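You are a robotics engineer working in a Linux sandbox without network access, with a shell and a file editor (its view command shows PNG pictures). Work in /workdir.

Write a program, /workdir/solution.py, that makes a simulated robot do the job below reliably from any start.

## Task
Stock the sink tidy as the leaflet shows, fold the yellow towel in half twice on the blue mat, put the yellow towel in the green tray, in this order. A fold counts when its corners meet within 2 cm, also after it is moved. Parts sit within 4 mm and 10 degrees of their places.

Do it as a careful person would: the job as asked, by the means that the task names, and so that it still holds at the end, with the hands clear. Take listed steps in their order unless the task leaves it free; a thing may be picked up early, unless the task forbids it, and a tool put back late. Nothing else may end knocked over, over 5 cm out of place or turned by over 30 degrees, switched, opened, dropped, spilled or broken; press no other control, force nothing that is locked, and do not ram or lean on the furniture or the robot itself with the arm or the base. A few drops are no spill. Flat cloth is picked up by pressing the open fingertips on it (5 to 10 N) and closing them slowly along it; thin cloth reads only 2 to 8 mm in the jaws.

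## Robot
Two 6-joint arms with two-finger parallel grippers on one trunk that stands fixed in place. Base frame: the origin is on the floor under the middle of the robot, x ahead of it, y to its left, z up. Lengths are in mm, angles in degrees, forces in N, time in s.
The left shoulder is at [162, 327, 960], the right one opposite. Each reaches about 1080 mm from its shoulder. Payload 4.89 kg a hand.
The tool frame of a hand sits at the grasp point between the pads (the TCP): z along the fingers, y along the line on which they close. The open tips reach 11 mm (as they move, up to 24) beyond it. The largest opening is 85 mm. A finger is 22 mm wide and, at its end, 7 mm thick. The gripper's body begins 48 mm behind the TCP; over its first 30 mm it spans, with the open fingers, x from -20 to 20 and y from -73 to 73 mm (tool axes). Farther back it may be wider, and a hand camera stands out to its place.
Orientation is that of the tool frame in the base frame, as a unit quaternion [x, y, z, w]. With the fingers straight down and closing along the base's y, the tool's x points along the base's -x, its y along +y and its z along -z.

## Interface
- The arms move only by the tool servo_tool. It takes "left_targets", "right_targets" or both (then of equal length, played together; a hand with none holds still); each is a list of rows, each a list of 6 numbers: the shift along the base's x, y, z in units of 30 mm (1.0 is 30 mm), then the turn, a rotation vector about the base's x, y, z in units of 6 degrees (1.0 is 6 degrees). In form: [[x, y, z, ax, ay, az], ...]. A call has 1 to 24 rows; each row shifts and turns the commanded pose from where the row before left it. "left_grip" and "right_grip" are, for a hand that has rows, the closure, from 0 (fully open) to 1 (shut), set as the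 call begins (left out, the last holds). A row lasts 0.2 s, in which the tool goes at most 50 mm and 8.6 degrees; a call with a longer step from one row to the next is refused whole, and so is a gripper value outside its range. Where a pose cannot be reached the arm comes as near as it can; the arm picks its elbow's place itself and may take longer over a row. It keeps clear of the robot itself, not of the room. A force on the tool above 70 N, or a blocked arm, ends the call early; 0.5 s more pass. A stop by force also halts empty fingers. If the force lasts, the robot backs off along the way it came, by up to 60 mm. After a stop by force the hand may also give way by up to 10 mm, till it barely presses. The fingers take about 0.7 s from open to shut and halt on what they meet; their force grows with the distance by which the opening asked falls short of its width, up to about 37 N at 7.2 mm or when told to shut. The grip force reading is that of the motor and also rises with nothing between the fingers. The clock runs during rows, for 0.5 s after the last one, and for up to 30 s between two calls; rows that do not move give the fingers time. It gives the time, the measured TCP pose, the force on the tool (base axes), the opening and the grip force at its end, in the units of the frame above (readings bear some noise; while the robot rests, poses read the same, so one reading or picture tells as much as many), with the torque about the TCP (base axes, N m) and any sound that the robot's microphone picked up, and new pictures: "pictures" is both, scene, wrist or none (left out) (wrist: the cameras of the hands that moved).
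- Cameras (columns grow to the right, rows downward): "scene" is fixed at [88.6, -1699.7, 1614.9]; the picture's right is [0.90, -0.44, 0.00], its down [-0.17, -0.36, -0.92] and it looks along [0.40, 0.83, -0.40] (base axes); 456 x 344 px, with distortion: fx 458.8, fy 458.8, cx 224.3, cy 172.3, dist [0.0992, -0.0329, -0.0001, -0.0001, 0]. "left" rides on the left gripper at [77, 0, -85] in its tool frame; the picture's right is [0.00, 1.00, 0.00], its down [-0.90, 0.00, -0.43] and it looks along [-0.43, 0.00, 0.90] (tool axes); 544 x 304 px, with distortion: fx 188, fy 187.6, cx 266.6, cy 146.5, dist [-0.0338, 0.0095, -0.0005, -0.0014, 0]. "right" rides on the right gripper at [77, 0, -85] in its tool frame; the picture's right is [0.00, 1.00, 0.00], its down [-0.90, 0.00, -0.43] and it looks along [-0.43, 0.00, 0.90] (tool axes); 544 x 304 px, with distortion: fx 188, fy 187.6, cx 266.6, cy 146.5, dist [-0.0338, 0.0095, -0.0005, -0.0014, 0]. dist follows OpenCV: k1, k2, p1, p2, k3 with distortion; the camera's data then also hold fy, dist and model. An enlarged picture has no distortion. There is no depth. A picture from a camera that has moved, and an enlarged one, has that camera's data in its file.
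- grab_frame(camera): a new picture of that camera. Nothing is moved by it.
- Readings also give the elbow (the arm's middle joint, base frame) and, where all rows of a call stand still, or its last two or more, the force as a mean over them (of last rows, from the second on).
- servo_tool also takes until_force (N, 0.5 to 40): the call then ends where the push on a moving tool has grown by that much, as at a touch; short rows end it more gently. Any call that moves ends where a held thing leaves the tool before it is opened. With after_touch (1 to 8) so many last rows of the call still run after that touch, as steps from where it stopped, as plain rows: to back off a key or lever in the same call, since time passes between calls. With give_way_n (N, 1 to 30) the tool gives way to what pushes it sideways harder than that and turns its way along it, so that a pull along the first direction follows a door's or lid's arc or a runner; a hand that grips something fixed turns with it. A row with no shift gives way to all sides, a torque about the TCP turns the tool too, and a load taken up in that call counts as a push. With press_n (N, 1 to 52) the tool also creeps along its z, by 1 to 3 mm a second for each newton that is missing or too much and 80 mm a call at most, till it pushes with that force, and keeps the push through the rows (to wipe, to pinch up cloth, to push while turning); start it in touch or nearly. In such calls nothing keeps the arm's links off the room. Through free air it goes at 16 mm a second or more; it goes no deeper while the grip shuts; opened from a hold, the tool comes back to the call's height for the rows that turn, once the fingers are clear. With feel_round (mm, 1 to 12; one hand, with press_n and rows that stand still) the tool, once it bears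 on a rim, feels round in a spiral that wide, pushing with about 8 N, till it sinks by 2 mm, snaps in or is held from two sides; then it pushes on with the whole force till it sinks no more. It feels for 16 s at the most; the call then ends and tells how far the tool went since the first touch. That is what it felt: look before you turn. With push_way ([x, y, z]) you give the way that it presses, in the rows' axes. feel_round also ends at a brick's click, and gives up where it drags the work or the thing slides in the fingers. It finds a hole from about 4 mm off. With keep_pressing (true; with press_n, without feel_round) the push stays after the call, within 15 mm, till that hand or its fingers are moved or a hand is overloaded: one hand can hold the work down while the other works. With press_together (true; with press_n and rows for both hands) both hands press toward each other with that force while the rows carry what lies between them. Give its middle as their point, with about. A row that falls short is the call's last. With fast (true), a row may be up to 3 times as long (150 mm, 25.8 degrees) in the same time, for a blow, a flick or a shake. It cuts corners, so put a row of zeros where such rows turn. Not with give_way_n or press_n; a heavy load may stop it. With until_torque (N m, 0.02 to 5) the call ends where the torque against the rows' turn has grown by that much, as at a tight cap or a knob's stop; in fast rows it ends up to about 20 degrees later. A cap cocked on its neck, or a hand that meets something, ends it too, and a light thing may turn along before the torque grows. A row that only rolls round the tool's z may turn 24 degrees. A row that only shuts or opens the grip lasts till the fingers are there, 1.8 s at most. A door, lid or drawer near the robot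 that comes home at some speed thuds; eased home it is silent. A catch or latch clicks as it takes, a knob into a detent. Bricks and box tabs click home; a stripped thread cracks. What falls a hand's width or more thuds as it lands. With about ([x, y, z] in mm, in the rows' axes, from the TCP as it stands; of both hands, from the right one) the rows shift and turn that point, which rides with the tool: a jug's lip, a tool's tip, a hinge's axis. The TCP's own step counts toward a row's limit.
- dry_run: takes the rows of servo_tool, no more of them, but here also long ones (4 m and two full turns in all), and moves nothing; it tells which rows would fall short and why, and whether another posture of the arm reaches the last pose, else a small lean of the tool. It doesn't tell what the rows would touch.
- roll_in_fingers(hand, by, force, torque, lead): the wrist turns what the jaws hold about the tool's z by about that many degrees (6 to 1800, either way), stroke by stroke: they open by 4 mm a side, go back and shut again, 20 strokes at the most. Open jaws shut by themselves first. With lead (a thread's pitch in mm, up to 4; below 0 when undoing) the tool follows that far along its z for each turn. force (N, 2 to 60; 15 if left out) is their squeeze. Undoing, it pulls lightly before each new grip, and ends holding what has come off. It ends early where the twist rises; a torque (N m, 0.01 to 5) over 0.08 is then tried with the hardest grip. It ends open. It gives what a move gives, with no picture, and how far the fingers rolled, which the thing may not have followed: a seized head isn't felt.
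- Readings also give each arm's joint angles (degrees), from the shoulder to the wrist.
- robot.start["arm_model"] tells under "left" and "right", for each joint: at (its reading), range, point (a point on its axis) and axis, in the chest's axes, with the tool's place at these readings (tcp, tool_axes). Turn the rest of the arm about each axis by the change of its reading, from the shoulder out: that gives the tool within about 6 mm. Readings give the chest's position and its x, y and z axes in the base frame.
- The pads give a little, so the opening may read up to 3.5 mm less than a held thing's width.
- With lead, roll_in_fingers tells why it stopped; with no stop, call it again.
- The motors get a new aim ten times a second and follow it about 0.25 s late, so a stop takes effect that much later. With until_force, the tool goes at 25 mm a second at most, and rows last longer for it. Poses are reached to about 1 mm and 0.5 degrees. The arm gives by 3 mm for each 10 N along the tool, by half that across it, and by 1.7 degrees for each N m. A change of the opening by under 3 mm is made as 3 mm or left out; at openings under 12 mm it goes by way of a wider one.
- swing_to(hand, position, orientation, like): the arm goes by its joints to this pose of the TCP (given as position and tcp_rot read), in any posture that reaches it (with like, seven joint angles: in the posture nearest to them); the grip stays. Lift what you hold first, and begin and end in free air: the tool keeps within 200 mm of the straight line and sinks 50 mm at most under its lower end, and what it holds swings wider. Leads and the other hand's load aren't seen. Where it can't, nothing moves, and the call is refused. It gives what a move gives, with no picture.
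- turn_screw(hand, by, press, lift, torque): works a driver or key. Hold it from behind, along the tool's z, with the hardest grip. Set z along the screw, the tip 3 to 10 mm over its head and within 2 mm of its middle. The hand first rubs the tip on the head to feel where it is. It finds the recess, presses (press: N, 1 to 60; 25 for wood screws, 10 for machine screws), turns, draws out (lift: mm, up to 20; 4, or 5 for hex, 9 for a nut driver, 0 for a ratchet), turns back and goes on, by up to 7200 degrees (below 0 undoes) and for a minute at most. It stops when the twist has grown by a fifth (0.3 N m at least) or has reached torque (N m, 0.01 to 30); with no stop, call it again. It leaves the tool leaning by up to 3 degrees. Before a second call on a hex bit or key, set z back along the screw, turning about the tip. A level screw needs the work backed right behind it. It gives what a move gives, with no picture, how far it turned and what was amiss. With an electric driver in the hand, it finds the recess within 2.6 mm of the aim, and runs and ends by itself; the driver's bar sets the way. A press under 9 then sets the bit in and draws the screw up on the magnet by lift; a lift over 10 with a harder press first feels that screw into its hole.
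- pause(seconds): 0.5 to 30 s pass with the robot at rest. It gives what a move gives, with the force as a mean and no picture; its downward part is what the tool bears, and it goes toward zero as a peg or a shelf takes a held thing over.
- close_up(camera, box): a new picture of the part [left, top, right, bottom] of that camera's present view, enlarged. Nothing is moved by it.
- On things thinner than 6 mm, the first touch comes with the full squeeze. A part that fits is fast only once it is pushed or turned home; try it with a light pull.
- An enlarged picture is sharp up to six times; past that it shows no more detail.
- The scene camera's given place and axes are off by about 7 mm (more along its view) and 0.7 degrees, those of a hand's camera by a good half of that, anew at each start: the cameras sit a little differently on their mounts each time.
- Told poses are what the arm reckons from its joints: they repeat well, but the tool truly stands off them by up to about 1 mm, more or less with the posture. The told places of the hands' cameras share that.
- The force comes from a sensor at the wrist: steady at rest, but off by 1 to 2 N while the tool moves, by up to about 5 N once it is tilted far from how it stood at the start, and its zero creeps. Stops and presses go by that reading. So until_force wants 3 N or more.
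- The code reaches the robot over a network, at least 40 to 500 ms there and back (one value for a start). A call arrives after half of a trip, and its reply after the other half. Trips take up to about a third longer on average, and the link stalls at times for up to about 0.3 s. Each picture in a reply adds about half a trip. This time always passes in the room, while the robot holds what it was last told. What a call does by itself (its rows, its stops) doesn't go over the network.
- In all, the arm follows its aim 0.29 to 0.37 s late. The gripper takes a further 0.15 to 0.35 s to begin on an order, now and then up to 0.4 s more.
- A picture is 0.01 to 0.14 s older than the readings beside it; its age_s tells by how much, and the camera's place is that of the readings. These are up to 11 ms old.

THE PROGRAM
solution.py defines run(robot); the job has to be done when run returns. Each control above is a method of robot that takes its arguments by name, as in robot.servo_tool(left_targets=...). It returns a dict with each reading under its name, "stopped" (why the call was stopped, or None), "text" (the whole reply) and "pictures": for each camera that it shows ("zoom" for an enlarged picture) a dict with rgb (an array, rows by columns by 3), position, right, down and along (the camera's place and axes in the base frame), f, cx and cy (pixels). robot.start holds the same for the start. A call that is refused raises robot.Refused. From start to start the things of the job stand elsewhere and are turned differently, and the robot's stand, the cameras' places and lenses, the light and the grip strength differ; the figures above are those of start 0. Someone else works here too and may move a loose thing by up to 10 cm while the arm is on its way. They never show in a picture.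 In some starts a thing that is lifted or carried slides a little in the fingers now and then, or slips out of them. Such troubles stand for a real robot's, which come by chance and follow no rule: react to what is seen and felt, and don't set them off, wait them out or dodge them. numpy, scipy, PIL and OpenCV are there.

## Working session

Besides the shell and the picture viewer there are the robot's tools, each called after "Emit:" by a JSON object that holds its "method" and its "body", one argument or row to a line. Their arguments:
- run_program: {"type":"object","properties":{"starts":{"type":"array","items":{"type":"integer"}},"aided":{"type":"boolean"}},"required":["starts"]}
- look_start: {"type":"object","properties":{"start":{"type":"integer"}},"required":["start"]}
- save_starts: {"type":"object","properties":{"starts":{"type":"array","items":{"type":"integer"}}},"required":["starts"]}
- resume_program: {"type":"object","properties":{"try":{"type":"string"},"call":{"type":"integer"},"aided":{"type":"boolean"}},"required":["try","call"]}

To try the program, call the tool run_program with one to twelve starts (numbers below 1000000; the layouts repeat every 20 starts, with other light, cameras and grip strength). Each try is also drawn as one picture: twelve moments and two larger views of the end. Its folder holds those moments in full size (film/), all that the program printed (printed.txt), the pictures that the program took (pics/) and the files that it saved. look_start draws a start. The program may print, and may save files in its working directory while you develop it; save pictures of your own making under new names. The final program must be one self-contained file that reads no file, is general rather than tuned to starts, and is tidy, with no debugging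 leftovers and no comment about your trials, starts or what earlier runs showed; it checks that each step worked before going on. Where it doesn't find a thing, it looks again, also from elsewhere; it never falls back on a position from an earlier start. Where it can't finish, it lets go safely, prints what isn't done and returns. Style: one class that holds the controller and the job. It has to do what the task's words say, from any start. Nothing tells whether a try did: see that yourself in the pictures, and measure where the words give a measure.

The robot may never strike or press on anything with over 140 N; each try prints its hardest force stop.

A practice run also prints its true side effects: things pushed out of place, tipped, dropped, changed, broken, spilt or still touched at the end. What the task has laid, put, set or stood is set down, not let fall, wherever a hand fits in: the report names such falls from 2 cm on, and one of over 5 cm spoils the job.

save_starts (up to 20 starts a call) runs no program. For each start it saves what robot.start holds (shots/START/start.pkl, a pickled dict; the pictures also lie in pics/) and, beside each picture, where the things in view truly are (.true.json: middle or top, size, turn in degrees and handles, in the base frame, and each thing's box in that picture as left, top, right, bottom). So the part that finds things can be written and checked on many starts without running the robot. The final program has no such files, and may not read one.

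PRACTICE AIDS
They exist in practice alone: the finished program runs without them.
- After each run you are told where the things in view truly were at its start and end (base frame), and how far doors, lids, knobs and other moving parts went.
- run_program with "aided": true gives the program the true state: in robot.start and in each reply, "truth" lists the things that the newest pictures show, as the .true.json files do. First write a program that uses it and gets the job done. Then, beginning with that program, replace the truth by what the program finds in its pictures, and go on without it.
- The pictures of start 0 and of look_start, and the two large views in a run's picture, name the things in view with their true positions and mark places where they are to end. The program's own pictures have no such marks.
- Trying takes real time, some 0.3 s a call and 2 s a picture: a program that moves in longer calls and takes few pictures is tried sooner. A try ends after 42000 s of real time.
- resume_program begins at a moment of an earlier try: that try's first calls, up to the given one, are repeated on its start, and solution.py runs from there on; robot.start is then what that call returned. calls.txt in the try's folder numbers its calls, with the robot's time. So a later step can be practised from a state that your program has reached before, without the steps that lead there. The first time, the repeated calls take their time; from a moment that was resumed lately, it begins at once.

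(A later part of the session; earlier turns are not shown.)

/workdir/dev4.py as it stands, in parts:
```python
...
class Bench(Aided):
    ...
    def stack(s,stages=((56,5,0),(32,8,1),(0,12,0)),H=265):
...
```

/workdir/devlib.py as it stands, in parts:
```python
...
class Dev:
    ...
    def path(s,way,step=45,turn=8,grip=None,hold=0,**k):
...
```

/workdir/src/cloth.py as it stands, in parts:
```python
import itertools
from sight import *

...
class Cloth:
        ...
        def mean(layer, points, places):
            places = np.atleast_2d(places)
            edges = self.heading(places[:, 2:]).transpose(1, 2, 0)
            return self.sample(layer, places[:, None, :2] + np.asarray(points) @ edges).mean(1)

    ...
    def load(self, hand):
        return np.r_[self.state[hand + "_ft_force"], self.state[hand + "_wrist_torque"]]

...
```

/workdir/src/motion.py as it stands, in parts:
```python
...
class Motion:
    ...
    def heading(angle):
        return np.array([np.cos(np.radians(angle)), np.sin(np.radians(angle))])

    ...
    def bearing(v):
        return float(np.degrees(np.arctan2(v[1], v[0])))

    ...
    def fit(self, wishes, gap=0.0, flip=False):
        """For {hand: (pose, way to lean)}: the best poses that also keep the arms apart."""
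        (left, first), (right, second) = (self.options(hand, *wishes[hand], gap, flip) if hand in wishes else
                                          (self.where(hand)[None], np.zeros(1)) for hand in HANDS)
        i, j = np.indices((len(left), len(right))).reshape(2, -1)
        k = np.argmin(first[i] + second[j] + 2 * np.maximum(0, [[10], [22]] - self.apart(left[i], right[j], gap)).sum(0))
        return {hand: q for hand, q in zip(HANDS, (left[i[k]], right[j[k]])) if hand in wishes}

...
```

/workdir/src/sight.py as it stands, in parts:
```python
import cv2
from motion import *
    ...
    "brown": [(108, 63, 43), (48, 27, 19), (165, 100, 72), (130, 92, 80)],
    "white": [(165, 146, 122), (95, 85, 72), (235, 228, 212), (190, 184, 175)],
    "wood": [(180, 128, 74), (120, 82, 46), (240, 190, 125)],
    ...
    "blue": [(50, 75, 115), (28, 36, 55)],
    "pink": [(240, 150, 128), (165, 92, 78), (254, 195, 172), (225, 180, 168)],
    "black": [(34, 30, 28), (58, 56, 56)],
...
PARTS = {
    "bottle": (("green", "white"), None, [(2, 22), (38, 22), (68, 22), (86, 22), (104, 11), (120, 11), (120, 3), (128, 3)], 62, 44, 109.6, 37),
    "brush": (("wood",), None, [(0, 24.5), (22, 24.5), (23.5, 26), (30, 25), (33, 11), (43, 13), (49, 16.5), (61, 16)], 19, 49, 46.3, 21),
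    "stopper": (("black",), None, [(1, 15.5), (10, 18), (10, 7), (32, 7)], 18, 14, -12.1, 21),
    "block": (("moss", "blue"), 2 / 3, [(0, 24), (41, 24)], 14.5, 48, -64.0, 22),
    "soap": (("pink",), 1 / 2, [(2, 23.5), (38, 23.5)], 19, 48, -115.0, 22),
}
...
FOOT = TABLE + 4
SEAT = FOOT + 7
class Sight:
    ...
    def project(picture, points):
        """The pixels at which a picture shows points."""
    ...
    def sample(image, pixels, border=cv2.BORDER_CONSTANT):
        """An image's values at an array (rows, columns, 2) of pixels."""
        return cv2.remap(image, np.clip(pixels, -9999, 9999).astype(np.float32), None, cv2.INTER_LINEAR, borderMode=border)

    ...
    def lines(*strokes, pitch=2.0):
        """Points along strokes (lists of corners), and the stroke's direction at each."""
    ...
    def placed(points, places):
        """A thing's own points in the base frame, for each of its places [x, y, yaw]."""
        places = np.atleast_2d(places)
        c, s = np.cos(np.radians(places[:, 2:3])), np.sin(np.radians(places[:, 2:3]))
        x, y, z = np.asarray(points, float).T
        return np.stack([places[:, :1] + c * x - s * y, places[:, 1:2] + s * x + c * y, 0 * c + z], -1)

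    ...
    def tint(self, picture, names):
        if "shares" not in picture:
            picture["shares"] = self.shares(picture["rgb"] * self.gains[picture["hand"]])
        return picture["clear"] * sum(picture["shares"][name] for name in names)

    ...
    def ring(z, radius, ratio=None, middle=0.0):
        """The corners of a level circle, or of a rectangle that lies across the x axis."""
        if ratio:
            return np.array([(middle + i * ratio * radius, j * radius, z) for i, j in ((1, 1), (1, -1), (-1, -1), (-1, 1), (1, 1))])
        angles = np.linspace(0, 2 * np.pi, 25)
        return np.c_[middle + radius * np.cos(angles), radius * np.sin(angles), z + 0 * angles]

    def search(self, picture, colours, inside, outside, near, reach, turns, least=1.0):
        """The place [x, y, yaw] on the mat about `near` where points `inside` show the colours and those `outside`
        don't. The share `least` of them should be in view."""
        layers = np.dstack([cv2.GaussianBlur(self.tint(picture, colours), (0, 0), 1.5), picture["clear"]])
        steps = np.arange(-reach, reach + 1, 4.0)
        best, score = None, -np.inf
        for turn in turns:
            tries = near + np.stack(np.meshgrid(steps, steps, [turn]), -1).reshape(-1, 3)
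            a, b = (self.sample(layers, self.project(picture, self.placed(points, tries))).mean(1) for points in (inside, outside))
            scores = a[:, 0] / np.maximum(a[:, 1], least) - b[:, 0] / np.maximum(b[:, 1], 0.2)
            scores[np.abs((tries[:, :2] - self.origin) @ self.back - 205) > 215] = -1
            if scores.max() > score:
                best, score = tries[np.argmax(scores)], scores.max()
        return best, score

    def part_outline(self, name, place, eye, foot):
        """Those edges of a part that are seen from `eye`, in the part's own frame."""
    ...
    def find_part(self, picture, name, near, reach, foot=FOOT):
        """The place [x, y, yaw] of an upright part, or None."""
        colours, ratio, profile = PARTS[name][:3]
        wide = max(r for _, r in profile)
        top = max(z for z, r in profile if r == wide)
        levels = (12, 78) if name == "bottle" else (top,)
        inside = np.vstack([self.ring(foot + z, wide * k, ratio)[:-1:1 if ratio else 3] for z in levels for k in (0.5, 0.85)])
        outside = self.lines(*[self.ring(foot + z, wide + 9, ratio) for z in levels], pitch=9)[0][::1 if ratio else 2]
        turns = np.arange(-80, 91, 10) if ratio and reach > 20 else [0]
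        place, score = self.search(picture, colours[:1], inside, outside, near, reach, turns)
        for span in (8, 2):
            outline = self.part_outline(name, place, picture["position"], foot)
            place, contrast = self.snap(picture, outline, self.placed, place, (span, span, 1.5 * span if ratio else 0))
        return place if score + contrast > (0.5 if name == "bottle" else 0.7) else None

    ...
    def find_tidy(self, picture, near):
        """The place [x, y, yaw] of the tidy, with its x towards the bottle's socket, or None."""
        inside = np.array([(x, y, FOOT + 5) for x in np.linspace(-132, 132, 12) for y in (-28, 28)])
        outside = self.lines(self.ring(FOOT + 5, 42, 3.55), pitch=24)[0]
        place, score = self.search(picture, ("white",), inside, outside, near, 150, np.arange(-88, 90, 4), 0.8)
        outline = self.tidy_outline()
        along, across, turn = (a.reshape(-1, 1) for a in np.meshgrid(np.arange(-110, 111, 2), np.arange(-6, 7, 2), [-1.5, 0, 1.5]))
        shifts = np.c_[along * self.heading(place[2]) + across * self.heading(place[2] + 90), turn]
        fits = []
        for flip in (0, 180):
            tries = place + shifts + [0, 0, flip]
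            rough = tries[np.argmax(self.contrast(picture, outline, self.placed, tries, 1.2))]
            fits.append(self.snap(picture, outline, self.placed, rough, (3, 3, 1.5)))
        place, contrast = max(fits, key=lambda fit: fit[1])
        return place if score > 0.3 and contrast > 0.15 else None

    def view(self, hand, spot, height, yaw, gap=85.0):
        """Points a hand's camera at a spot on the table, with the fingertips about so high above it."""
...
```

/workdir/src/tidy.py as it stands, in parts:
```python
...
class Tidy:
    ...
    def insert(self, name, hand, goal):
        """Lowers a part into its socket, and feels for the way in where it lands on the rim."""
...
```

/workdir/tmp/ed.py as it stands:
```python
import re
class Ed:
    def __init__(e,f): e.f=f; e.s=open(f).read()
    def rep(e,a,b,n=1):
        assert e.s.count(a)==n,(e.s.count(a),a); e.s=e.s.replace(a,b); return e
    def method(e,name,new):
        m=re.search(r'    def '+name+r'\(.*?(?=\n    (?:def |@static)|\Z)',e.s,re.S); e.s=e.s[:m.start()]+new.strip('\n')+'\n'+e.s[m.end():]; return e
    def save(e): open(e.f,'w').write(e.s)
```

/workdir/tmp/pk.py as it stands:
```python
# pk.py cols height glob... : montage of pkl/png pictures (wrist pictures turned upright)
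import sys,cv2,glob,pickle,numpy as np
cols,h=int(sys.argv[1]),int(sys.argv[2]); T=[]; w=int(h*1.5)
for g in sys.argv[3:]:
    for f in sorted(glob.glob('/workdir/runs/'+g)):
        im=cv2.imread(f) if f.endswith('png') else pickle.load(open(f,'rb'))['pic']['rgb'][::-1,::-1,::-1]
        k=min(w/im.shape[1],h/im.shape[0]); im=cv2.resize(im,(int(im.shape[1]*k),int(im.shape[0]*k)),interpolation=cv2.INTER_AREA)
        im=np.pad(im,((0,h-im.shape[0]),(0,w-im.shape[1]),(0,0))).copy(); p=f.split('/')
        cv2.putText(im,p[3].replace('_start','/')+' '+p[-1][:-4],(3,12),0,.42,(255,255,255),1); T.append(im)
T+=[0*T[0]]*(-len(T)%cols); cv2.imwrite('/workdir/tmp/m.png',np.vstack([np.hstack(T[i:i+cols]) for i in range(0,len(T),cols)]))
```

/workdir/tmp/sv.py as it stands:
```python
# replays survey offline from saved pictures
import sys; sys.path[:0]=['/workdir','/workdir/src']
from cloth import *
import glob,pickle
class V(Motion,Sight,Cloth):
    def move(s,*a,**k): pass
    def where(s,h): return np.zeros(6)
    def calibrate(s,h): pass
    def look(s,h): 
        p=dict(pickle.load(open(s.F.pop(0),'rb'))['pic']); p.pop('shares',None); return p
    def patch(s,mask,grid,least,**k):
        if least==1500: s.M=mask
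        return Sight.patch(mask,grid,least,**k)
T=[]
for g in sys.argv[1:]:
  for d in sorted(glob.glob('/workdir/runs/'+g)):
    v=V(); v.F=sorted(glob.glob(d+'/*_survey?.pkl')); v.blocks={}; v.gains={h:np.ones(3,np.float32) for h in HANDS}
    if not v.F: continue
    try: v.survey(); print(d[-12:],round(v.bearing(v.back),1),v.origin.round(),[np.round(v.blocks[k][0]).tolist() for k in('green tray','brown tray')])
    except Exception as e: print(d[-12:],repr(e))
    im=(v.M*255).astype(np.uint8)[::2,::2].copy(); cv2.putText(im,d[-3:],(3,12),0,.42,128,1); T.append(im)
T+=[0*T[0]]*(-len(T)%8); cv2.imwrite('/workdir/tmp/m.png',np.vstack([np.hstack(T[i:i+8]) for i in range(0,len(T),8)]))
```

```bash
cd /workdir; python3 tmp/fake3.py 0 3 11 15 2>&1 | tail -12 | cut -c1-200; python3 tmp/pk.py 3 400 'runs/036_start200/018_*.pkl' 'runs/036_start200/024_*.pkl' 'runs/036_start209/008_*.pkl' 'runs/036_start211/024_*.pkl' 'runs/036_start216/020_*.pkl' 'runs/036_start203/026_*.pkl'; cat tmp/vt.py
```

```text
Traceback (most recent call last):
  File "/workdir/tmp/fake3.py", line 75, in <module>
    n,var=map(int,(a+':0').split(':')[:2]); d=F(n,var); d.fold_towel()
                                                        ~~~~~~~~~~~~^^
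  File "/workdir/src/cloth.py", line 627, in fold_towel
    self.fold_twice()
    ~~~~~~~~~~~~~~~^^
  File "/workdir/src/cloth.py", line 574, in fold_twice
    raise Trouble("the towel's closed corner was not gripped")
motion.Trouble: the towel's closed corner was not gripped
import sys; sys.path[:0]=['/workdir','/workdir/src']
from sight import *
import pickle,glob
np.set_printoptions(precision=1,suppress=True,linewidth=170)
L=pickle.load(open('/workdir/tmp/layouts.pkl','rb'))
class V(Motion,Sight):
    def snap(s,picture,outline,put,start,spans,**k):
        r=Sight.snap(s,picture,outline,put,start,spans,**k); s.drawn=s.project(picture,put(outline[0],np.array([r[0]]))[0]); return r
def load(f):
    d=pickle.load(open(f,'rb')); v=V(); v.state=d['state']; vars(v).update(d.get('me',{})); return v,d['pic'],d
def draw(p,px,sc=2,im=None):
    if im is None: im=cv2.resize(p['rgb'][:,:,::-1],None,fx=sc,fy=sc,interpolation=cv2.INTER_CUBIC)
    for u in px: cv2.circle(im,tuple(np.round(((u+0.5)*sc-0.5)*8).astype(int).tolist()),4,(0,0,255),-1,cv2.LINE_AA,3)
    return im
def mont(ims,cols,out='/workdir/tmp/m.png'):
    H=max(i.shape[0] for i in ims);W=max(i.shape[1] for i in ims); M=np.zeros(((len(ims)+cols-1)//cols*H,cols*W,3),np.uint8)
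    for k,i in enumerate(ims): M[k//cols*H:k//cols*H+i.shape[0],k%cols*W:k%cols*W+i.shape[1]]=i
    cv2.imwrite(out,M)Traceback (most recent call last):
  File "/workdir/tmp/pk.py", line 10, in <module>
    T+=[0*T[0]]*(-len(T)%cols); cv2.imwrite('/workdir/tmp/m.png',np.vstack([np.hstack(T[i:i+cols]) for i in range(0,len(T),cols)]))
          ~^^^
IndexError: list index out of range
```

View /workdir/tmp/m.png

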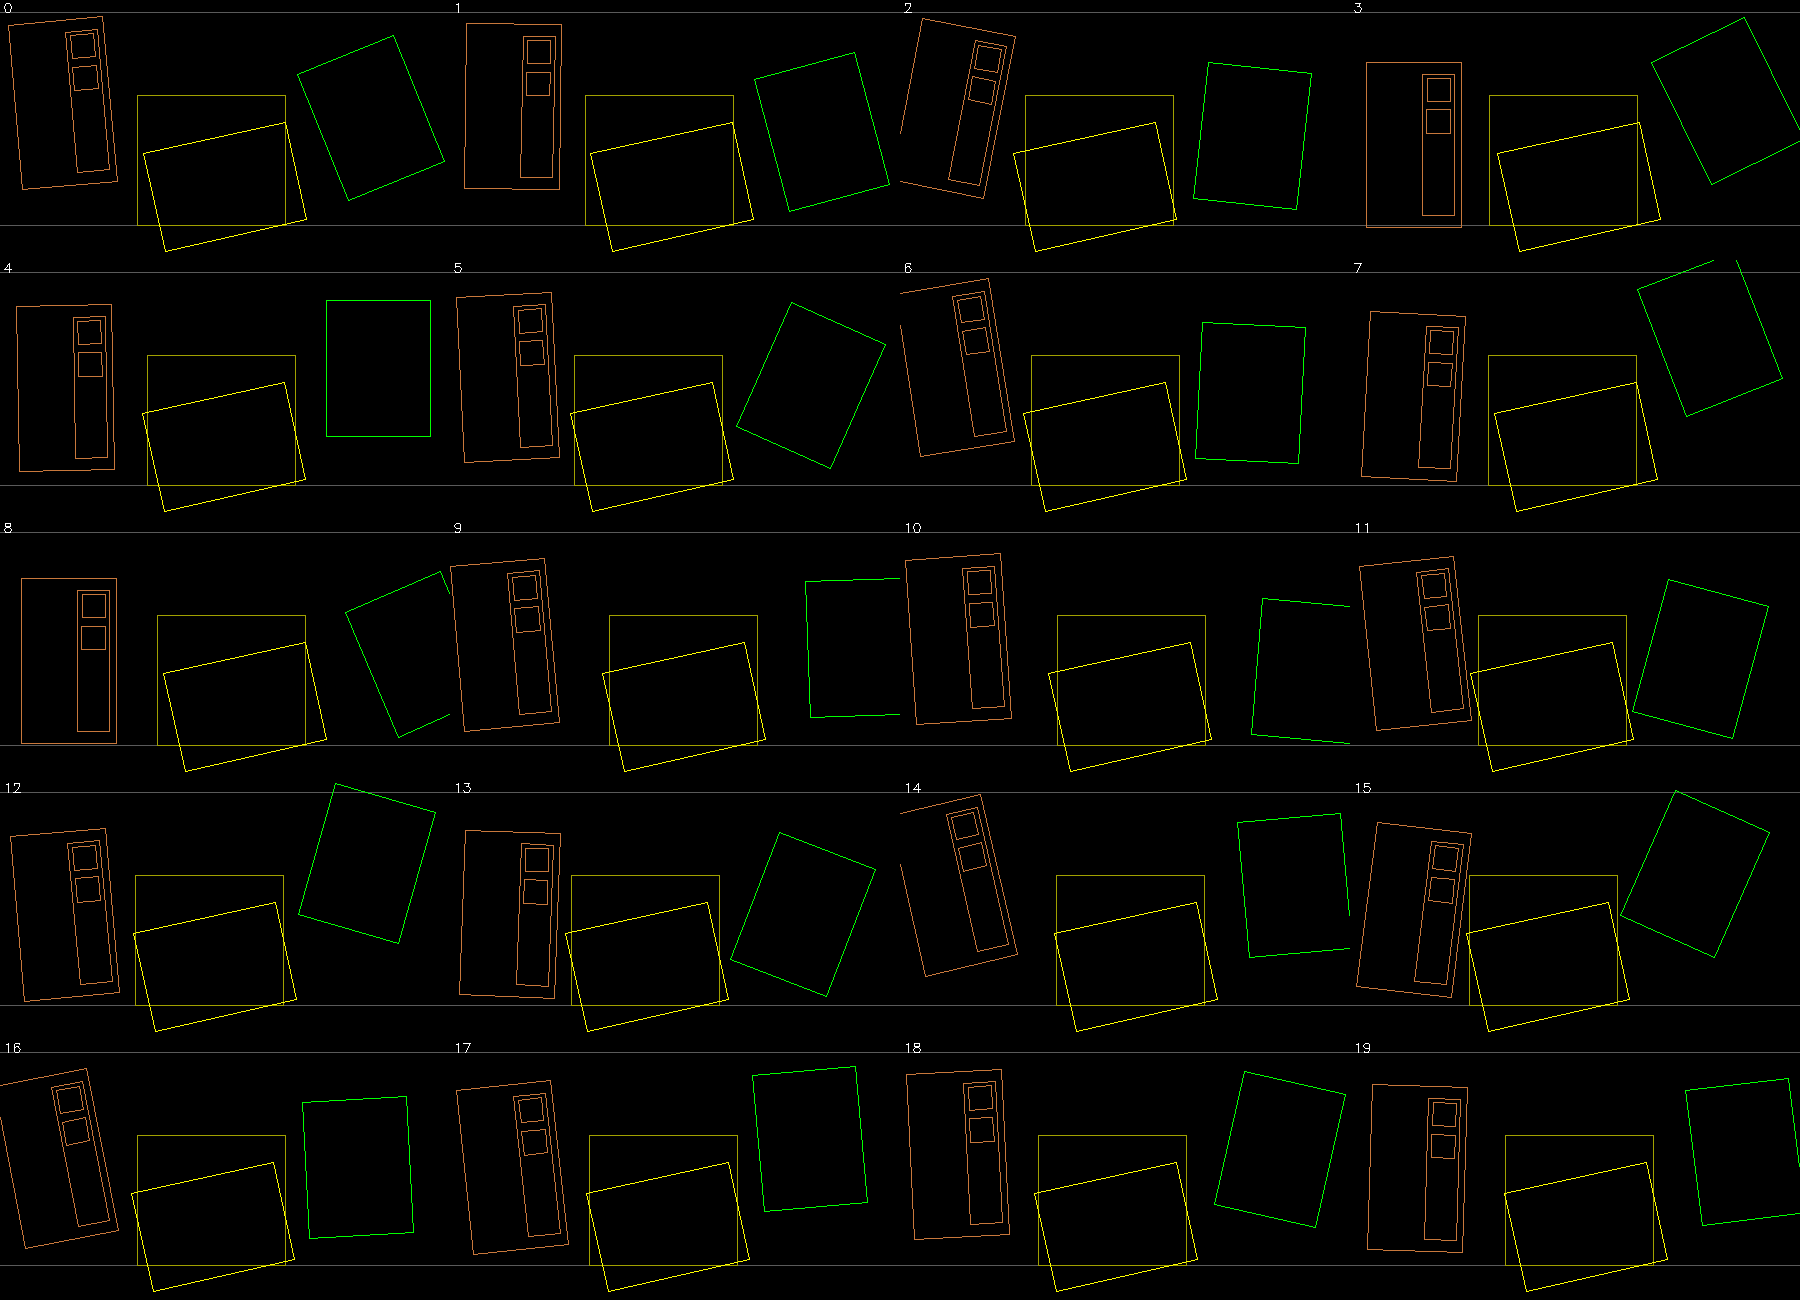

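```bash
cd /workdir; cat tmp/pk.py; grep -n "gap" tmp/fake3.py | cut -c1-220
```

```text
# pk.py cols height glob... : montage of pkl/png pictures (wrist pictures turned upright)
import sys,cv2,glob,pickle,numpy as np
cols,h=int(sys.argv[1]),int(sys.argv[2]); T=[]; w=int(h*1.5)
for g in sys.argv[3:]:
    for f in sorted(glob.glob('/workdir/runs/'+g)):
        im=cv2.imread(f) if f.endswith('png') else pickle.load(open(f,'rb'))['pic']['rgb'][::-1,::-1,::-1]
        k=min(w/im.shape[1],h/im.shape[0]); im=cv2.resize(im,(int(im.shape[1]*k),int(im.shape[0]*k)),interpolation=cv2.INTER_AREA)
        im=np.pad(im,((0,h-im.shape[0]),(0,w-im.shape[1]),(0,0))).copy(); p=f.split('/')
        cv2.putText(im,p[3].replace('_start','/')+' '+p[-1][:-4],(3,12),0,.42,(255,255,255),1); T.append(im)
T+=[0*T[0]]*(-len(T)%cols); cv2.imwrite('/workdir/tmp/m.png',np.vstack([np.hstack(T[i:i+cols]) for i in range(0,len(T),cols)]))
14:        s.Q={h:s.pose((430,470*SIDE[h]),1090) for h in HANDS}; s.state={h+k:v for h in HANDS for k,v in (('_finger_gap',2),('_grasp_force',30),('_ft_force',[0,0,0]),('_wrist_torque',[0,0,0]))}; s.bad=[]; s.t=0; s.nc=0
23:    def move(s,ways,step=46,gap=None,rest=0,until_force=None,**k):
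25:        P=s.spread(ways,step); n=len(next(iter(P.values()))); g=gap if gap is not None else 30; s.t+=0.2*(n+rest)+0.6
```

```bash
cd /workdir; sed -i "s/('_finger_gap',2)/('_finger_gap',3)/" tmp/fake3.py; python3 tmp/fake3.py 0 3 11 15 9 2>&1 | tail -14 | cut -c1-200; python3 tmp/pk.py 3 330 '036_start200/018_*.pkl' '036_start200/024_*.pkl' '036_start209/008_*.pkl' '036_start211/024_*.pkl' '036_start216/020_*.pkl' '036_start203/026_*.pkl'
```

```text
0 lane [760, -180] free -7 t 197 [49, 67, 88] 58
3 lane [721, -90] free 13 t 191 [47, 98, 122] 144
     take_first/hover/travel {'l': [657, 87, 823, 70, 4, 7]} [[-1, 202]] 34 [('l', 3, 0)]
     look_over/park/travel {'r': [430, -470, 1090, 0, 0, 0]} [[145, 63]] -4 []
     look_over/park/travel {'l': [430, 470, 1090, 0, 0, 0]} [[0, 14]] 29 [('l', 3, 0)]
11 lane [760, -153] free -12 t 196 [0, 0, 43] 22
15 lane [760, -46] free -25 t 201 [6, 6, 40] 192
     draw_up/glide/follow {'l': [907, 157, 785, -77, -4, 1], 'r': [967, -99, 785, -77, 25, -21]} [[-13, 15], [56, 12]] 42 [('l', 'tidy', 0), ('l', 'bottle', 8)]
     fold_once/glide/follow {'l': [645, 95, 795, -77, 0, 0], 'r': [705, -161, 795, -77, 6, -27]} [[-13, 15], [56, 13]] 42 [('l', 'tidy', 0), ('l', 'bottle', 2)]
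     land/release/follow {'l': [647, -190, 830, 13, 0, 0], 'r': [810, -152, 830, 13, -11, -4]} [[68, 69], [-8, 43]] 21 [('r', 'green tray', 4)]
9 lane [760, -112] free 84 t 197 [50, 139, 173] 38
```

View /workdir/tmp/m.png

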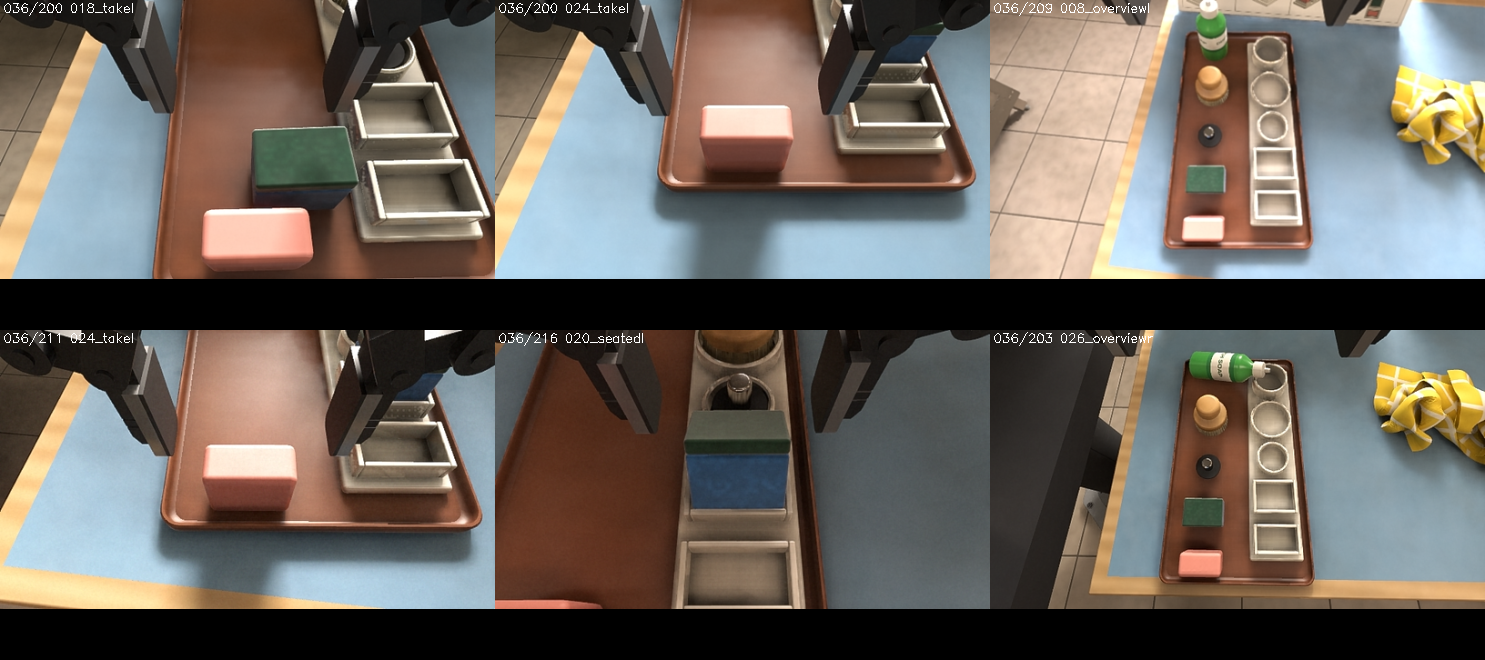

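```bash
cd /workdir; nproc; ls -d runs/*_start* | sed 's/_start.*//' | uniq | while read r; do n=$(ls ${r}_start*/*_take?.pkl 2>/dev/null | wc -l); [ $n -gt 0 ] && echo -n "$r:$n "; done; cat > tmp/pb.py <<'E'
# part finder benchmark
import sys; sys.path[:0]=['/workdir','/workdir/src']
from tidy import *
import pickle,glob,multiprocessing as mp
NM=dict(zip(PARTS,('small dish soap bottle','wooden palm brush','black sink stopper','blue scouring block','pink soap bar')))
class V(Motion,Sight,Tidy):
    def snap(s,*a): r=super().snap(*a); s.ct=r[1]; s.pl=r[0]; return r
    def search(s,*a): r=super().search(*a); s.sc=r[1]; return r
def one(f):
    cv2.setNumThreads(1)
    D=pickle.load(open(f,'rb')); v=V(); v.state=D['state']; vars(v).update(D['me']); p=dict(D['pic']); p.pop('shares',None); out=[]
    if 'hand' not in p or not hasattr(v,'gains'): return []
    T={t['name']:t for t in D['truth'] or []}; kind=f.split('_')[-1][:-5]; h=p['hand']; rng=np.random.default_rng(1)
    for n in PARTS:
        t=T.get(NM[n])
        if t is None or t['tilt']>3 or n not in NAMES: continue
        true=np.r_[t['centre'][:2],t['yaw']+90]; foot=SEAT if t['foot_top_z'][0]>748 else FOOT
        if kind=='overview':
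            if foot==SEAT and not SEATED: continue
            w=T['white sink tidy']; r=v.find_part(p,n,np.r_[v.blocks['brown tray'][0],w['yaw']+90],250,foot)
        else:
            if np.linalg.norm(np.array(v.state[h+'_position'][:2])-true[:2])>14: continue
            r=v.find_part(p,n,true+rng.uniform(-3,3,3),12,foot)
        out.append((kind,n,r is not None,np.linalg.norm((v.pl-true)[:2]),abs((v.pl[2]-true[2]+90)%180-90)*bool(PARTS[n][1]),v.sc,v.ct,f[14:-4]))
    return out
NAMES=sys.argv[2].split(',') if len(sys.argv)>2 else list(PARTS); SEATED=len(sys.argv)>3
F=[f for k in('overview','take','seated') for g in sys.argv[1].split(',') for f in glob.glob(f'/workdir/runs/{g}_start*/*_{k}?.pkl')]
with mp.Pool() as P: R=sum(P.map(one,F),[])
for kind in('overview','take','seated'):
    for n in NAMES:
        r=[x for x in R if x[:2]==(kind,n)]
        if not r: continue
        a=np.array([x[2:7] for x in r],float); bad=[(x[7],round(x[3],1),round(float(x[5]),2),round(float(x[6]),2)) for x in r if not x[2] or x[3]>5.5]
        print(kind,n,len(r),'miss',int((1-a[:,0]).sum()),'err',np.percentile(a[:,1],[50,100]).round(1),'yaw',a[:,2].max().round(1),'sc',np.percentile(a[:,3],[0,50]).round(2),'ct',np.percentile(a[:,4],[0,50]).round(2),'sum',(a[:,3]+a[:,4]).min().round(2),bad[:4])
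E
time python3 tmp/pb.py 036,035,034
```

```text
2
runs/024:12 runs/025:7 runs/026:15 runs/027:21 runs/028:60 runs/036:70 overview bottle 14 miss 0 err [1.7 2.6] yaw 0.0 sc [0.46 0.57] ct [0.28 0.39] sum 0.82 []
overview brush 25 miss 0 err [2.1 3.3] yaw 0.0 sc [0.73 0.84] ct [0.29 0.38] sum 1.11 []
overview stopper 27 miss 0 err [1.9 3.5] yaw 0.0 sc [0.39 0.65] ct [0.35 0.5 ] sum 0.75 []
overview block 29 miss 0 err [1.3 2.2] yaw 1.6 sc [0.75 0.8 ] ct [0.23 0.34] sum 1.0 []
overview soap 37 miss 3 err [ 1.4 44.7] yaw 65.2 sc [0.28 0.79] ct [0.12 0.62] sum 0.43 [('036_start209/010_overviewl', np.float64(44.7), 0.28, 0.16), ('036_start209/012_overviewl', np.float64(11.1), 0.31, 0.12), ('036_start209/008_overviewl', np.float64(13.2), 0.29, 0.17)]
take bottle 11 miss 0 err [0.7 1.3] yaw 0.0 sc [0.49 0.57] ct [0.15 0.22] sum 0.71 []
take brush 12 miss 0 err [1.  1.8] yaw 0.0 sc [0.79 0.84] ct [0.19 0.24] sum 1.03 []
take stopper 10 miss 0 err [1.  2.1] yaw 0.0 sc [0.64 0.77] ct [0.29 0.36] sum 1.02 []
take block 11 miss 0 err [0.9 2.6] yaw 1.0 sc [0.87 0.93] ct [0.18 0.24] sum 1.05 []
take soap 14 miss 7 err [ 1.2 21. ] yaw 2.1 sc [0.39 0.52] ct [0.13 0.21] sum 0.54 [('036_start211/024_takel', np.float64(19.4), 0.39, 0.15), ('036_start211/033_takel', np.float64(19.6), 0.45, 0.16), ('036_start211/027_takel', np.float64(19.8), 0.44, 0.14), ('036_start211/030_takel', np.float64(20.2), 0.45, 0.15)]
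seated bottle 10 miss 0 err [0.7 1.4] yaw 0.0 sc [0.42 0.47] ct [0.11 0.21] sum 0.57 []
seated brush 9 miss 0 err [1.4 2.9] yaw 0.0 sc [0.8  0.88] ct [0.2  0.24] sum 1.04 []
seated stopper 10 miss 0 err [0.9 1.6] yaw 0.0 sc [0.74 0.77] ct [0.41 0.51] sum 1.18 []
seated block 9 miss 0 err [2.1 4.4] yaw 0.6 sc [0.88 0.9 ] ct [0.29 0.36] sum 1.19 []
seated soap 8 miss 0 err [4.8 5.2] yaw 0.9 sc [0.43 0.71] ct [0.32 0.38] sum 0.75 []
real	0m54.386s
user	1m40.903s
sys	0m2.470s
```

```bash
cd /workdir; cat > tmp/c.py <<'E'
import sys; sys.path[:0]=['/workdir','/workdir/src']
from tidy import *
import pickle,glob
class V(Motion,Sight,Tidy): pass
for f in sorted(glob.glob('runs/036_start*/008_overview?.pkl')):
    D=pickle.load(open(f,'rb')); v=V(); v.state=D['state']; vars(v).update(D['me']); p=D['pic']; T={t['name']:t for t in D['truth']}
    g=(p['rgb']*v.gains[p['hand']]); t=T['pink soap bar']; w=T['white sink tidy']
    c=lambda P: np.median(v.sample(g.astype(np.float32),v.project(p,P))[0],0).round()
    print(f[10:18],c(v.placed(v.ring(FOOT+39,14,.5),[*t['centre'][:2],t['yaw']+90])),c(v.placed([(x,y,FOOT+5) for x in np.linspace(-132,132,12) for y in(-30,30)],[*w['centre'][:2],w['yaw']+90])),v.gains[p['hand']].round(2))
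E
python3 tmp/c.py
```

```text
tart200/ [252. 207. 182.] [176. 161. 138.] [1.02 1.   0.98]
tart201/ [252. 159. 135.] [168. 150. 126.] [1.01 1.   0.99]
tart202/ [264. 183. 157.] [212. 195. 171.] [1.07 1.01 0.92]
tart203/ [243. 172. 149.] [171. 158. 137.] [0.97 1.   1.03]
tart204/ [246. 157. 132.] [194. 176. 153.] [0.98 1.   1.02]
tart205/ [216. 172. 159.] [164. 155. 138.] [1.01 0.99 1.  ]
tart207/ [206. 129. 113.] [124. 112.  96.] [1.   0.99 1.01]
tart209/ [253. 250. 225.] [214. 195. 166.] [1.   1.02 0.98]
tart211/ [246. 205. 187.] [160. 144. 125.] [0.99 1.   1.01]
tart215/ [235. 149. 127.] [184. 171. 148.] [0.96 1.01 1.03]
tart216/ [201. 122. 103.] [130. 116. 100.] [0.94 1.01 1.06]
tart218/ [233. 143. 121.] [188. 172. 152.] [1.01 1.   1.  ]
```

```bash
cd /workdir; cat > tmp/e1.py <<'E'
import sys; sys.path.insert(0,'/workdir/tmp')
from ed import Ed
e=Ed('/workdir/src/sight.py')
e.rep('(225, 180, 168)],','(225, 180, 168), (250, 208, 186)],\n    "glare": [(254, 246, 224), (254, 228, 205)],')
e.rep('(("green", "white"), None','(("green",), None').rep('(("moss", "blue"), 2 / 3','(("moss",), 2 / 3').rep('(("pink",), 1 / 2','(("pink", "glare"), 1 / 2')
e.rep('colours[:1], inside','colours, inside').rep('("white",), inside','("white", "glare"), inside')
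e.rep('''        outside = self.lines(*[self.ring(foot + z, wide + 9, ratio) for z in levels], pitch=9)[0][::1 if ratio else 2]
''','''        outside = self.lines(self.ring(foot + top, wide + 9, ratio), pitch=6)[0][::1 if ratio else 2]
        toward = (picture["position"][:2] - near[:2]) @ np.c_[self.heading(near[2]), self.heading(near[2] + 90)]
        outside[outside[:, :2] @ toward > 0, 2] = foot
''')
e.save()
E
python3 tmp/e1.py; python3 tmp/pb.py 036 | sed 's/np.float64//g'
```

```text
overview bottle 14 miss 0 err [1.7 2.6] yaw 0.0 sc [0.58 0.64] ct [0.28 0.39] sum 0.91 []
overview brush 25 miss 0 err [2.1 3.3] yaw 0.0 sc [0.83 0.93] ct [0.29 0.38] sum 1.19 []
overview stopper 27 miss 0 err [1.9 3.5] yaw 0.0 sc [0.39 0.65] ct [0.35 0.5 ] sum 0.75 []
overview block 29 miss 0 err [1.3 2.2] yaw 1.6 sc [0.75 0.79] ct [0.23 0.34] sum 0.98 []
overview soap 37 miss 2 err [  1.4 393.3] yaw 13.0 sc [0.41 0.57] ct [0.05 0.62] sum 0.49 [('036_start209/010_overviewl', (393.3), 0.51, 0.05), ('036_start209/008_overviewl', (330.0), 0.41, 0.08)]
take bottle 11 miss 0 err [0.7 1.3] yaw 0.0 sc [0.65 0.7 ] ct [0.15 0.22] sum 0.84 []
take brush 12 miss 0 err [1.  1.9] yaw 0.0 sc [0.83 0.93] ct [0.19 0.23] sum 1.06 []
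take stopper 10 miss 0 err [1.  2.1] yaw 0.0 sc [0.64 0.77] ct [0.29 0.36] sum 1.02 []
take block 11 miss 0 err [0.9 2.6] yaw 1.0 sc [0.87 0.93] ct [0.18 0.24] sum 1.05 []
take soap 14 miss 1 err [ 0.8 19.4] yaw 0.9 sc [0.47 0.65] ct [0.15 0.25] sum 0.63 [('036_start211/024_takel', (19.4), 0.47, 0.15)]
seated bottle 10 miss 0 err [0.7 1.4] yaw 0.0 sc [0.58 0.6 ] ct [0.11 0.21] sum 0.69 []
seated brush 9 miss 0 err [2.2 4.1] yaw 0.0 sc [0.82 0.98] ct [0.14 0.24] sum 1.07 []
seated stopper 10 miss 0 err [0.9 1.6] yaw 0.0 sc [0.74 0.77] ct [0.41 0.51] sum 1.18 []
seated block 9 miss 0 err [2.1 4.4] yaw 0.6 sc [0.88 0.9 ] ct [0.29 0.36] sum 1.19 []
seated soap 8 miss 0 err [4.8 5.2] yaw 0.9 sc [0.48 0.78] ct [0.32 0.38] sum 0.8 []
```

```bash
cd /workdir; cat > tmp/c.py <<'E'
import sys; sys.path[:0]=['/workdir','/workdir/src']
from tidy import *
import pickle,glob
class V(Motion,Sight,Tidy): pass
T=[]
for f in ['036_start209/008_overviewl','036_start211/024_takel','036_start200/008_overviewl','036_start205/008_overviewl']:
    D=pickle.load(open('runs/'+f+'.pkl','rb')); v=V(); v.state=D['state']; vars(v).update(D['me']); p=dict(D['pic']); p.pop('shares',None)
    m=np.dstack([v.tint(p,[c]) for c in('white','glare','pink')])*255
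    T.append(np.vstack([cv2.resize(x.astype(np.uint8)[::-1,::-1],(400,225)) for x in(p['rgb'][:,:,::-1],m)]))
cv2.imwrite('tmp/m.png',np.hstack(T))
E
python3 tmp/c.py
```

```text
(no output)
```

View /workdir/tmp/m.png

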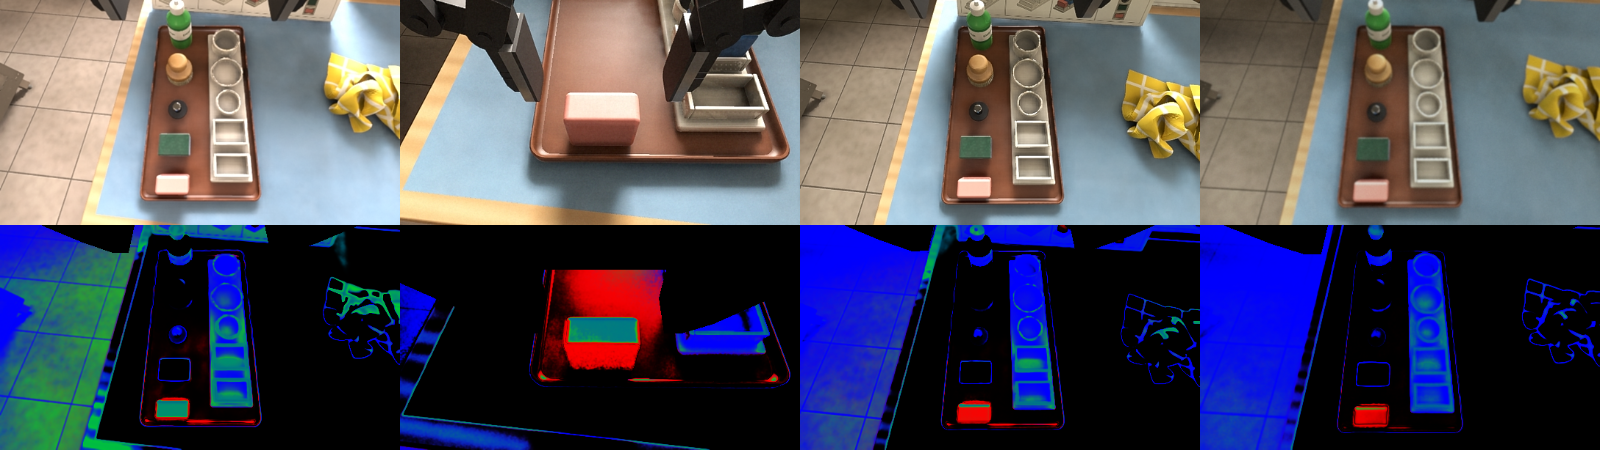

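```bash
cd /workdir; cat > tmp/e1.py <<'E'
import sys; sys.path.insert(0,'/workdir/tmp')
from ed import Ed
e=Ed('/workdir/src/sight.py')
e.method('search','''
    def search(self, picture, colours, inside, outside, near, reach, turns, least=1.0):
        """Places [x, y, yaw] on the mat about `near`, with their scores and the best first, where points `inside`
        show the colours and those `outside` don't. The share `least` of them should be in view."""
        layers = np.dstack([cv2.GaussianBlur(self.tint(picture, colours), (0, 0), 1.5), picture["clear"]])
        steps = np.arange(-reach, reach + 1, 4.0)
        tries = near + np.stack(np.meshgrid(steps, steps, turns), -1).reshape(-1, 3)
        tries = tries[(np.abs((tries[:, :2] - self.origin) @ np.c_[self.back, self.aside] - (205, 0)) < (215, 490)).all(1)]
        a, b = (np.vstack([self.sample(layers, self.project(picture, self.placed(points, some))).mean(1)
                           for some in np.array_split(tries, len(turns))]) for points in (inside, outside))
        scores = a[:, 0] / np.maximum(a[:, 1], least) - b[:, 0] / np.maximum(b[:, 1], 0.2)
        while True:
            best = tries[np.argmax(scores)]
            yield best, scores.max()
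            scores[np.linalg.norm((tries - best)[:, :2], axis=1) < 7 + reach / 10] = -1
''')
e.rep('''        place, score = self.search(picture, colours, inside, outside, near, reach, turns)
        for span in (8, 2):
            outline = self.part_outline(name, place, picture["position"], foot)
            place, contrast = self.snap(picture, outline, self.placed, place, (span, span, 1.5 * span if ratio else 0))
        return place if score + contrast > (0.5 if name == "bottle" else 0.7) else None
''','''        fits = []
        for place, score in itertools.islice(self.search(picture, colours, inside, outside, near, reach, turns), 4):
            for span in (8, 2):
                outline = self.part_outline(name, place, picture["position"], foot)
                place, contrast = self.snap(picture, outline, self.placed, place, (span, span, 1.5 * span if ratio else 0))
            fits.append((score + 2 * contrast, place))
        merit, place = max(fits, key=lambda fit: fit[0])
        return place if merit > 0.7 else None
''')
e.rep('place, score = self.search(picture, ("white", "glare"), inside, outside, near, 150, np.arange(-88, 90, 4), 0.8)','place, score = next(self.search(picture, ("white", "glare"), inside, outside, near, 150, np.arange(-88, 90, 4), 0.8))')
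e.rep('import cv2','import itertools\nimport cv2')
e.rep('return place if merit','self.merit, self.pl = merit, place\n        return place if merit')
e.save()
E
python3 tmp/e1.py; sed -i 's/    def search(s,\*a): r=super.*//; s/; s.pl=r\[0\]//; s/v.sc,v.ct/v.merit,0/' tmp/pb.py; python3 tmp/pb.py 036 | sed 's/np.float64//g'
```

```text
overview bottle 14 miss 0 err [1.7 2.6] yaw 0.0 sc [1.19 1.43] ct [0. 0.] sum 1.19 []
overview brush 25 miss 0 err [2.1 3.3] yaw 0.0 sc [1.48 1.71] ct [0. 0.] sum 1.48 []
overview stopper 27 miss 0 err [1.9 3.5] yaw 0.0 sc [1.11 1.64] ct [0. 0.] sum 1.11 []
overview block 29 miss 0 err [1.3 2.2] yaw 1.6 sc [1.22 1.49] ct [0. 0.] sum 1.22 []
overview soap 37 miss 1 err [  1.4 330. ] yaw 13.0 sc [0.57 1.82] ct [0. 0.] sum 0.57 [('036_start209/008_overviewl', (330.0), 0.57, 0.0)]
take bottle 11 miss 0 err [0.7 1.3] yaw 0.0 sc [1.   1.12] ct [0. 0.] sum 1.0 []
take brush 12 miss 0 err [1.  1.9] yaw 0.0 sc [1.25 1.4 ] ct [0. 0.] sum 1.25 []
take stopper 10 miss 0 err [1.  2.1] yaw 0.0 sc [1.34 1.49] ct [0. 0.] sum 1.34 []
take block 11 miss 0 err [0.9 2.6] yaw 1.0 sc [1.23 1.42] ct [0. 0.] sum 1.23 []
take soap 14 miss 0 err [0.8 2.8] yaw 0.9 sc [0.92 1.15] ct [0. 0.] sum 0.92 []
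seated bottle 10 miss 0 err [0.7 1.4] yaw 0.0 sc [0.79 1.02] ct [0. 0.] sum 0.79 []
seated brush 9 miss 0 err [2.2 4.1] yaw 0.0 sc [1.27 1.44] ct [0. 0.] sum 1.27 []
seated stopper 10 miss 0 err [0.9 1.6] yaw 0.0 sc [1.59 1.78] ct [0. 0.] sum 1.59 []
seated block 9 miss 0 err [2.1 4.4] yaw 0.6 sc [1.48 1.62] ct [0. 0.] sum 1.48 []
seated soap 8 miss 0 err [4.8 5.2] yaw 0.9 sc [1.12 1.56] ct [0. 0.] sum 1.12 []
```

```bash
cd /workdir; sed -i 's/(235, 228, 212), (190, 184, 175)\]/(190, 184, 175), (205, 187, 160)]/; s/"glare": \[(254, 246, 224), (254, 228, 205)\]/"glare": [(254, 246, 224), (254, 228, 205), (245, 242, 235)]/' src/sight.py; python3 tmp/pb.py 036 soap | sed 's/np.float64//g'; cat > tmp/c.py <<'E'
import sys; sys.path[:0]=['/workdir','/workdir/src']
from tidy import *
import pickle,glob
class V(Motion,Sight,Tidy): pass
for f in sorted(glob.glob('runs/036_start*/008_overview?.pkl')):
    D=pickle.load(open(f,'rb')); v=V(); v.state=D['state']; vars(v).update(D['me']); p=dict(D['pic']); p.pop('shares',None); w={t['name']:t for t in D['truth']}['white sink tidy']
    m,a=v.blocks['brown tray'][:2]; r=v.find_tidy(p,np.r_[m,min((a+180*k for k in range(-2,3)),key=lambda a:abs(a-v.bearing(v.back)))]); print(f[14:18],r is not None and np.round(r-[*w['centre'][:2],w['yaw']+90],1),end=' ')
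E
python3 tmp/c.py; python3 tmp/sv.py '061_*' '060_*' 2>&1 | cut -c1-110 | head -30
```

```text
overview soap 37 miss 0 err [1.3 2.8] yaw 3.0 sc [1.55 1.81] ct [0. 0.] sum 1.55 []
take soap 14 miss 0 err [0.8 2.8] yaw 0.9 sc [0.87 1.1 ] ct [0. 0.] sum 0.87 []
seated soap 8 miss 0 err [4.8 5.2] yaw 0.9 sc [1.12 1.57] ct [0. 0.] sum 1.12 []
200/ [-1.7  1.5  0.2] 201/ [-1.8 -1.9 -0.1] 202/ [-0.1  0.9  0.3] 203/ [ 1.8 -2.1 -0.1] 204/ [-2.8  0.1 -0.1] 205/ [-1.1  1.3  0.3] 207/ [-0.7 -0.8 -0.1] 209/ [-3.  -0.   0.5] 211/ [-0.8 -0.9 -0.3] 215/ [-1.7  0.1  0.2] 216/ [-1.3 -2.4 -0.6] 218/ [-1.5 -0.9  0.1] 061_start280 -0.0 [ 624. -162.] [[837.0, -456.0], [866.0, 163.0]]
061_start281 -0.0 [ 624. -164.] [[809.0, -456.0], [864.0, 166.0]]
061_start282 -0.0 [ 624. -166.] [[804.0, -418.0], [859.0, 184.0]]
061_start283 90.0 [ 722. -228.] [[1025.0, 15.0], [389.0, -70.0]]
061_start285 0.3 [ 621. -268.] [[821.0, -538.0], [835.0, 69.0]]
061_start286 90.0 [ 722. -228.] [[970.0, -42.0], [374.0, 6.0]]
061_start287 -0.0 [ 620. -164.] [[924.0, -432.0], [802.0, 168.0]]
061_start291 0.4 [ 625. -165.] [[802.0, -417.0], [828.0, 156.0]]
061_start293 -0.0 [ 624. -164.] [[803.0, -419.0], [808.0, 170.0]]
061_start295 Trouble('the mat with its two trays was not found')
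061_start296 -0.0 [ 624. -262.] [[819.0, -528.0], [839.0, 75.0]]
061_start298 90.0 [ 726. -228.] [[1034.0, -1.0], [383.0, -11.0]]
060_start260 -0.0 [ 624. -168.] [[838.0, -461.0], [864.0, 154.0]]
060_start261 -0.2 [ 622. -167.] [[807.0, -461.0], [860.0, 162.0]]
060_start262 -0.0 [ 624. -164.] [[803.0, -418.0], [858.0, 181.0]]
060_start263 90.0 [ 724. -224.] [[1026.0, 18.0], [392.0, -70.0]]
060_start265 -0.3 [ 622. -267.] [[822.0, -539.0], [835.0, 69.0]]
060_start266 90.0 [ 716. -228.] [[972.0, -45.0], [374.0, 5.0]]
060_start267 -0.0 [ 624. -166.] [[930.0, -435.0], [800.0, 166.0]]
060_start271 -0.0 [ 624. -168.] [[796.0, -419.0], [827.0, 155.0]]
060_start273 -0.0 [ 620. -164.] [[800.0, -421.0], [802.0, 166.0]]
060_start275 -0.0 [620. -66.] [[881.0, -306.0], [810.0, 261.0]]
060_start276 0.3 [ 622. -261.] [[816.0, -528.0], [832.0, 74.0]]
060_start278 90.0 [ 720. -228.] [[1028.0, 1.0], [378.0, -10.0]]
```

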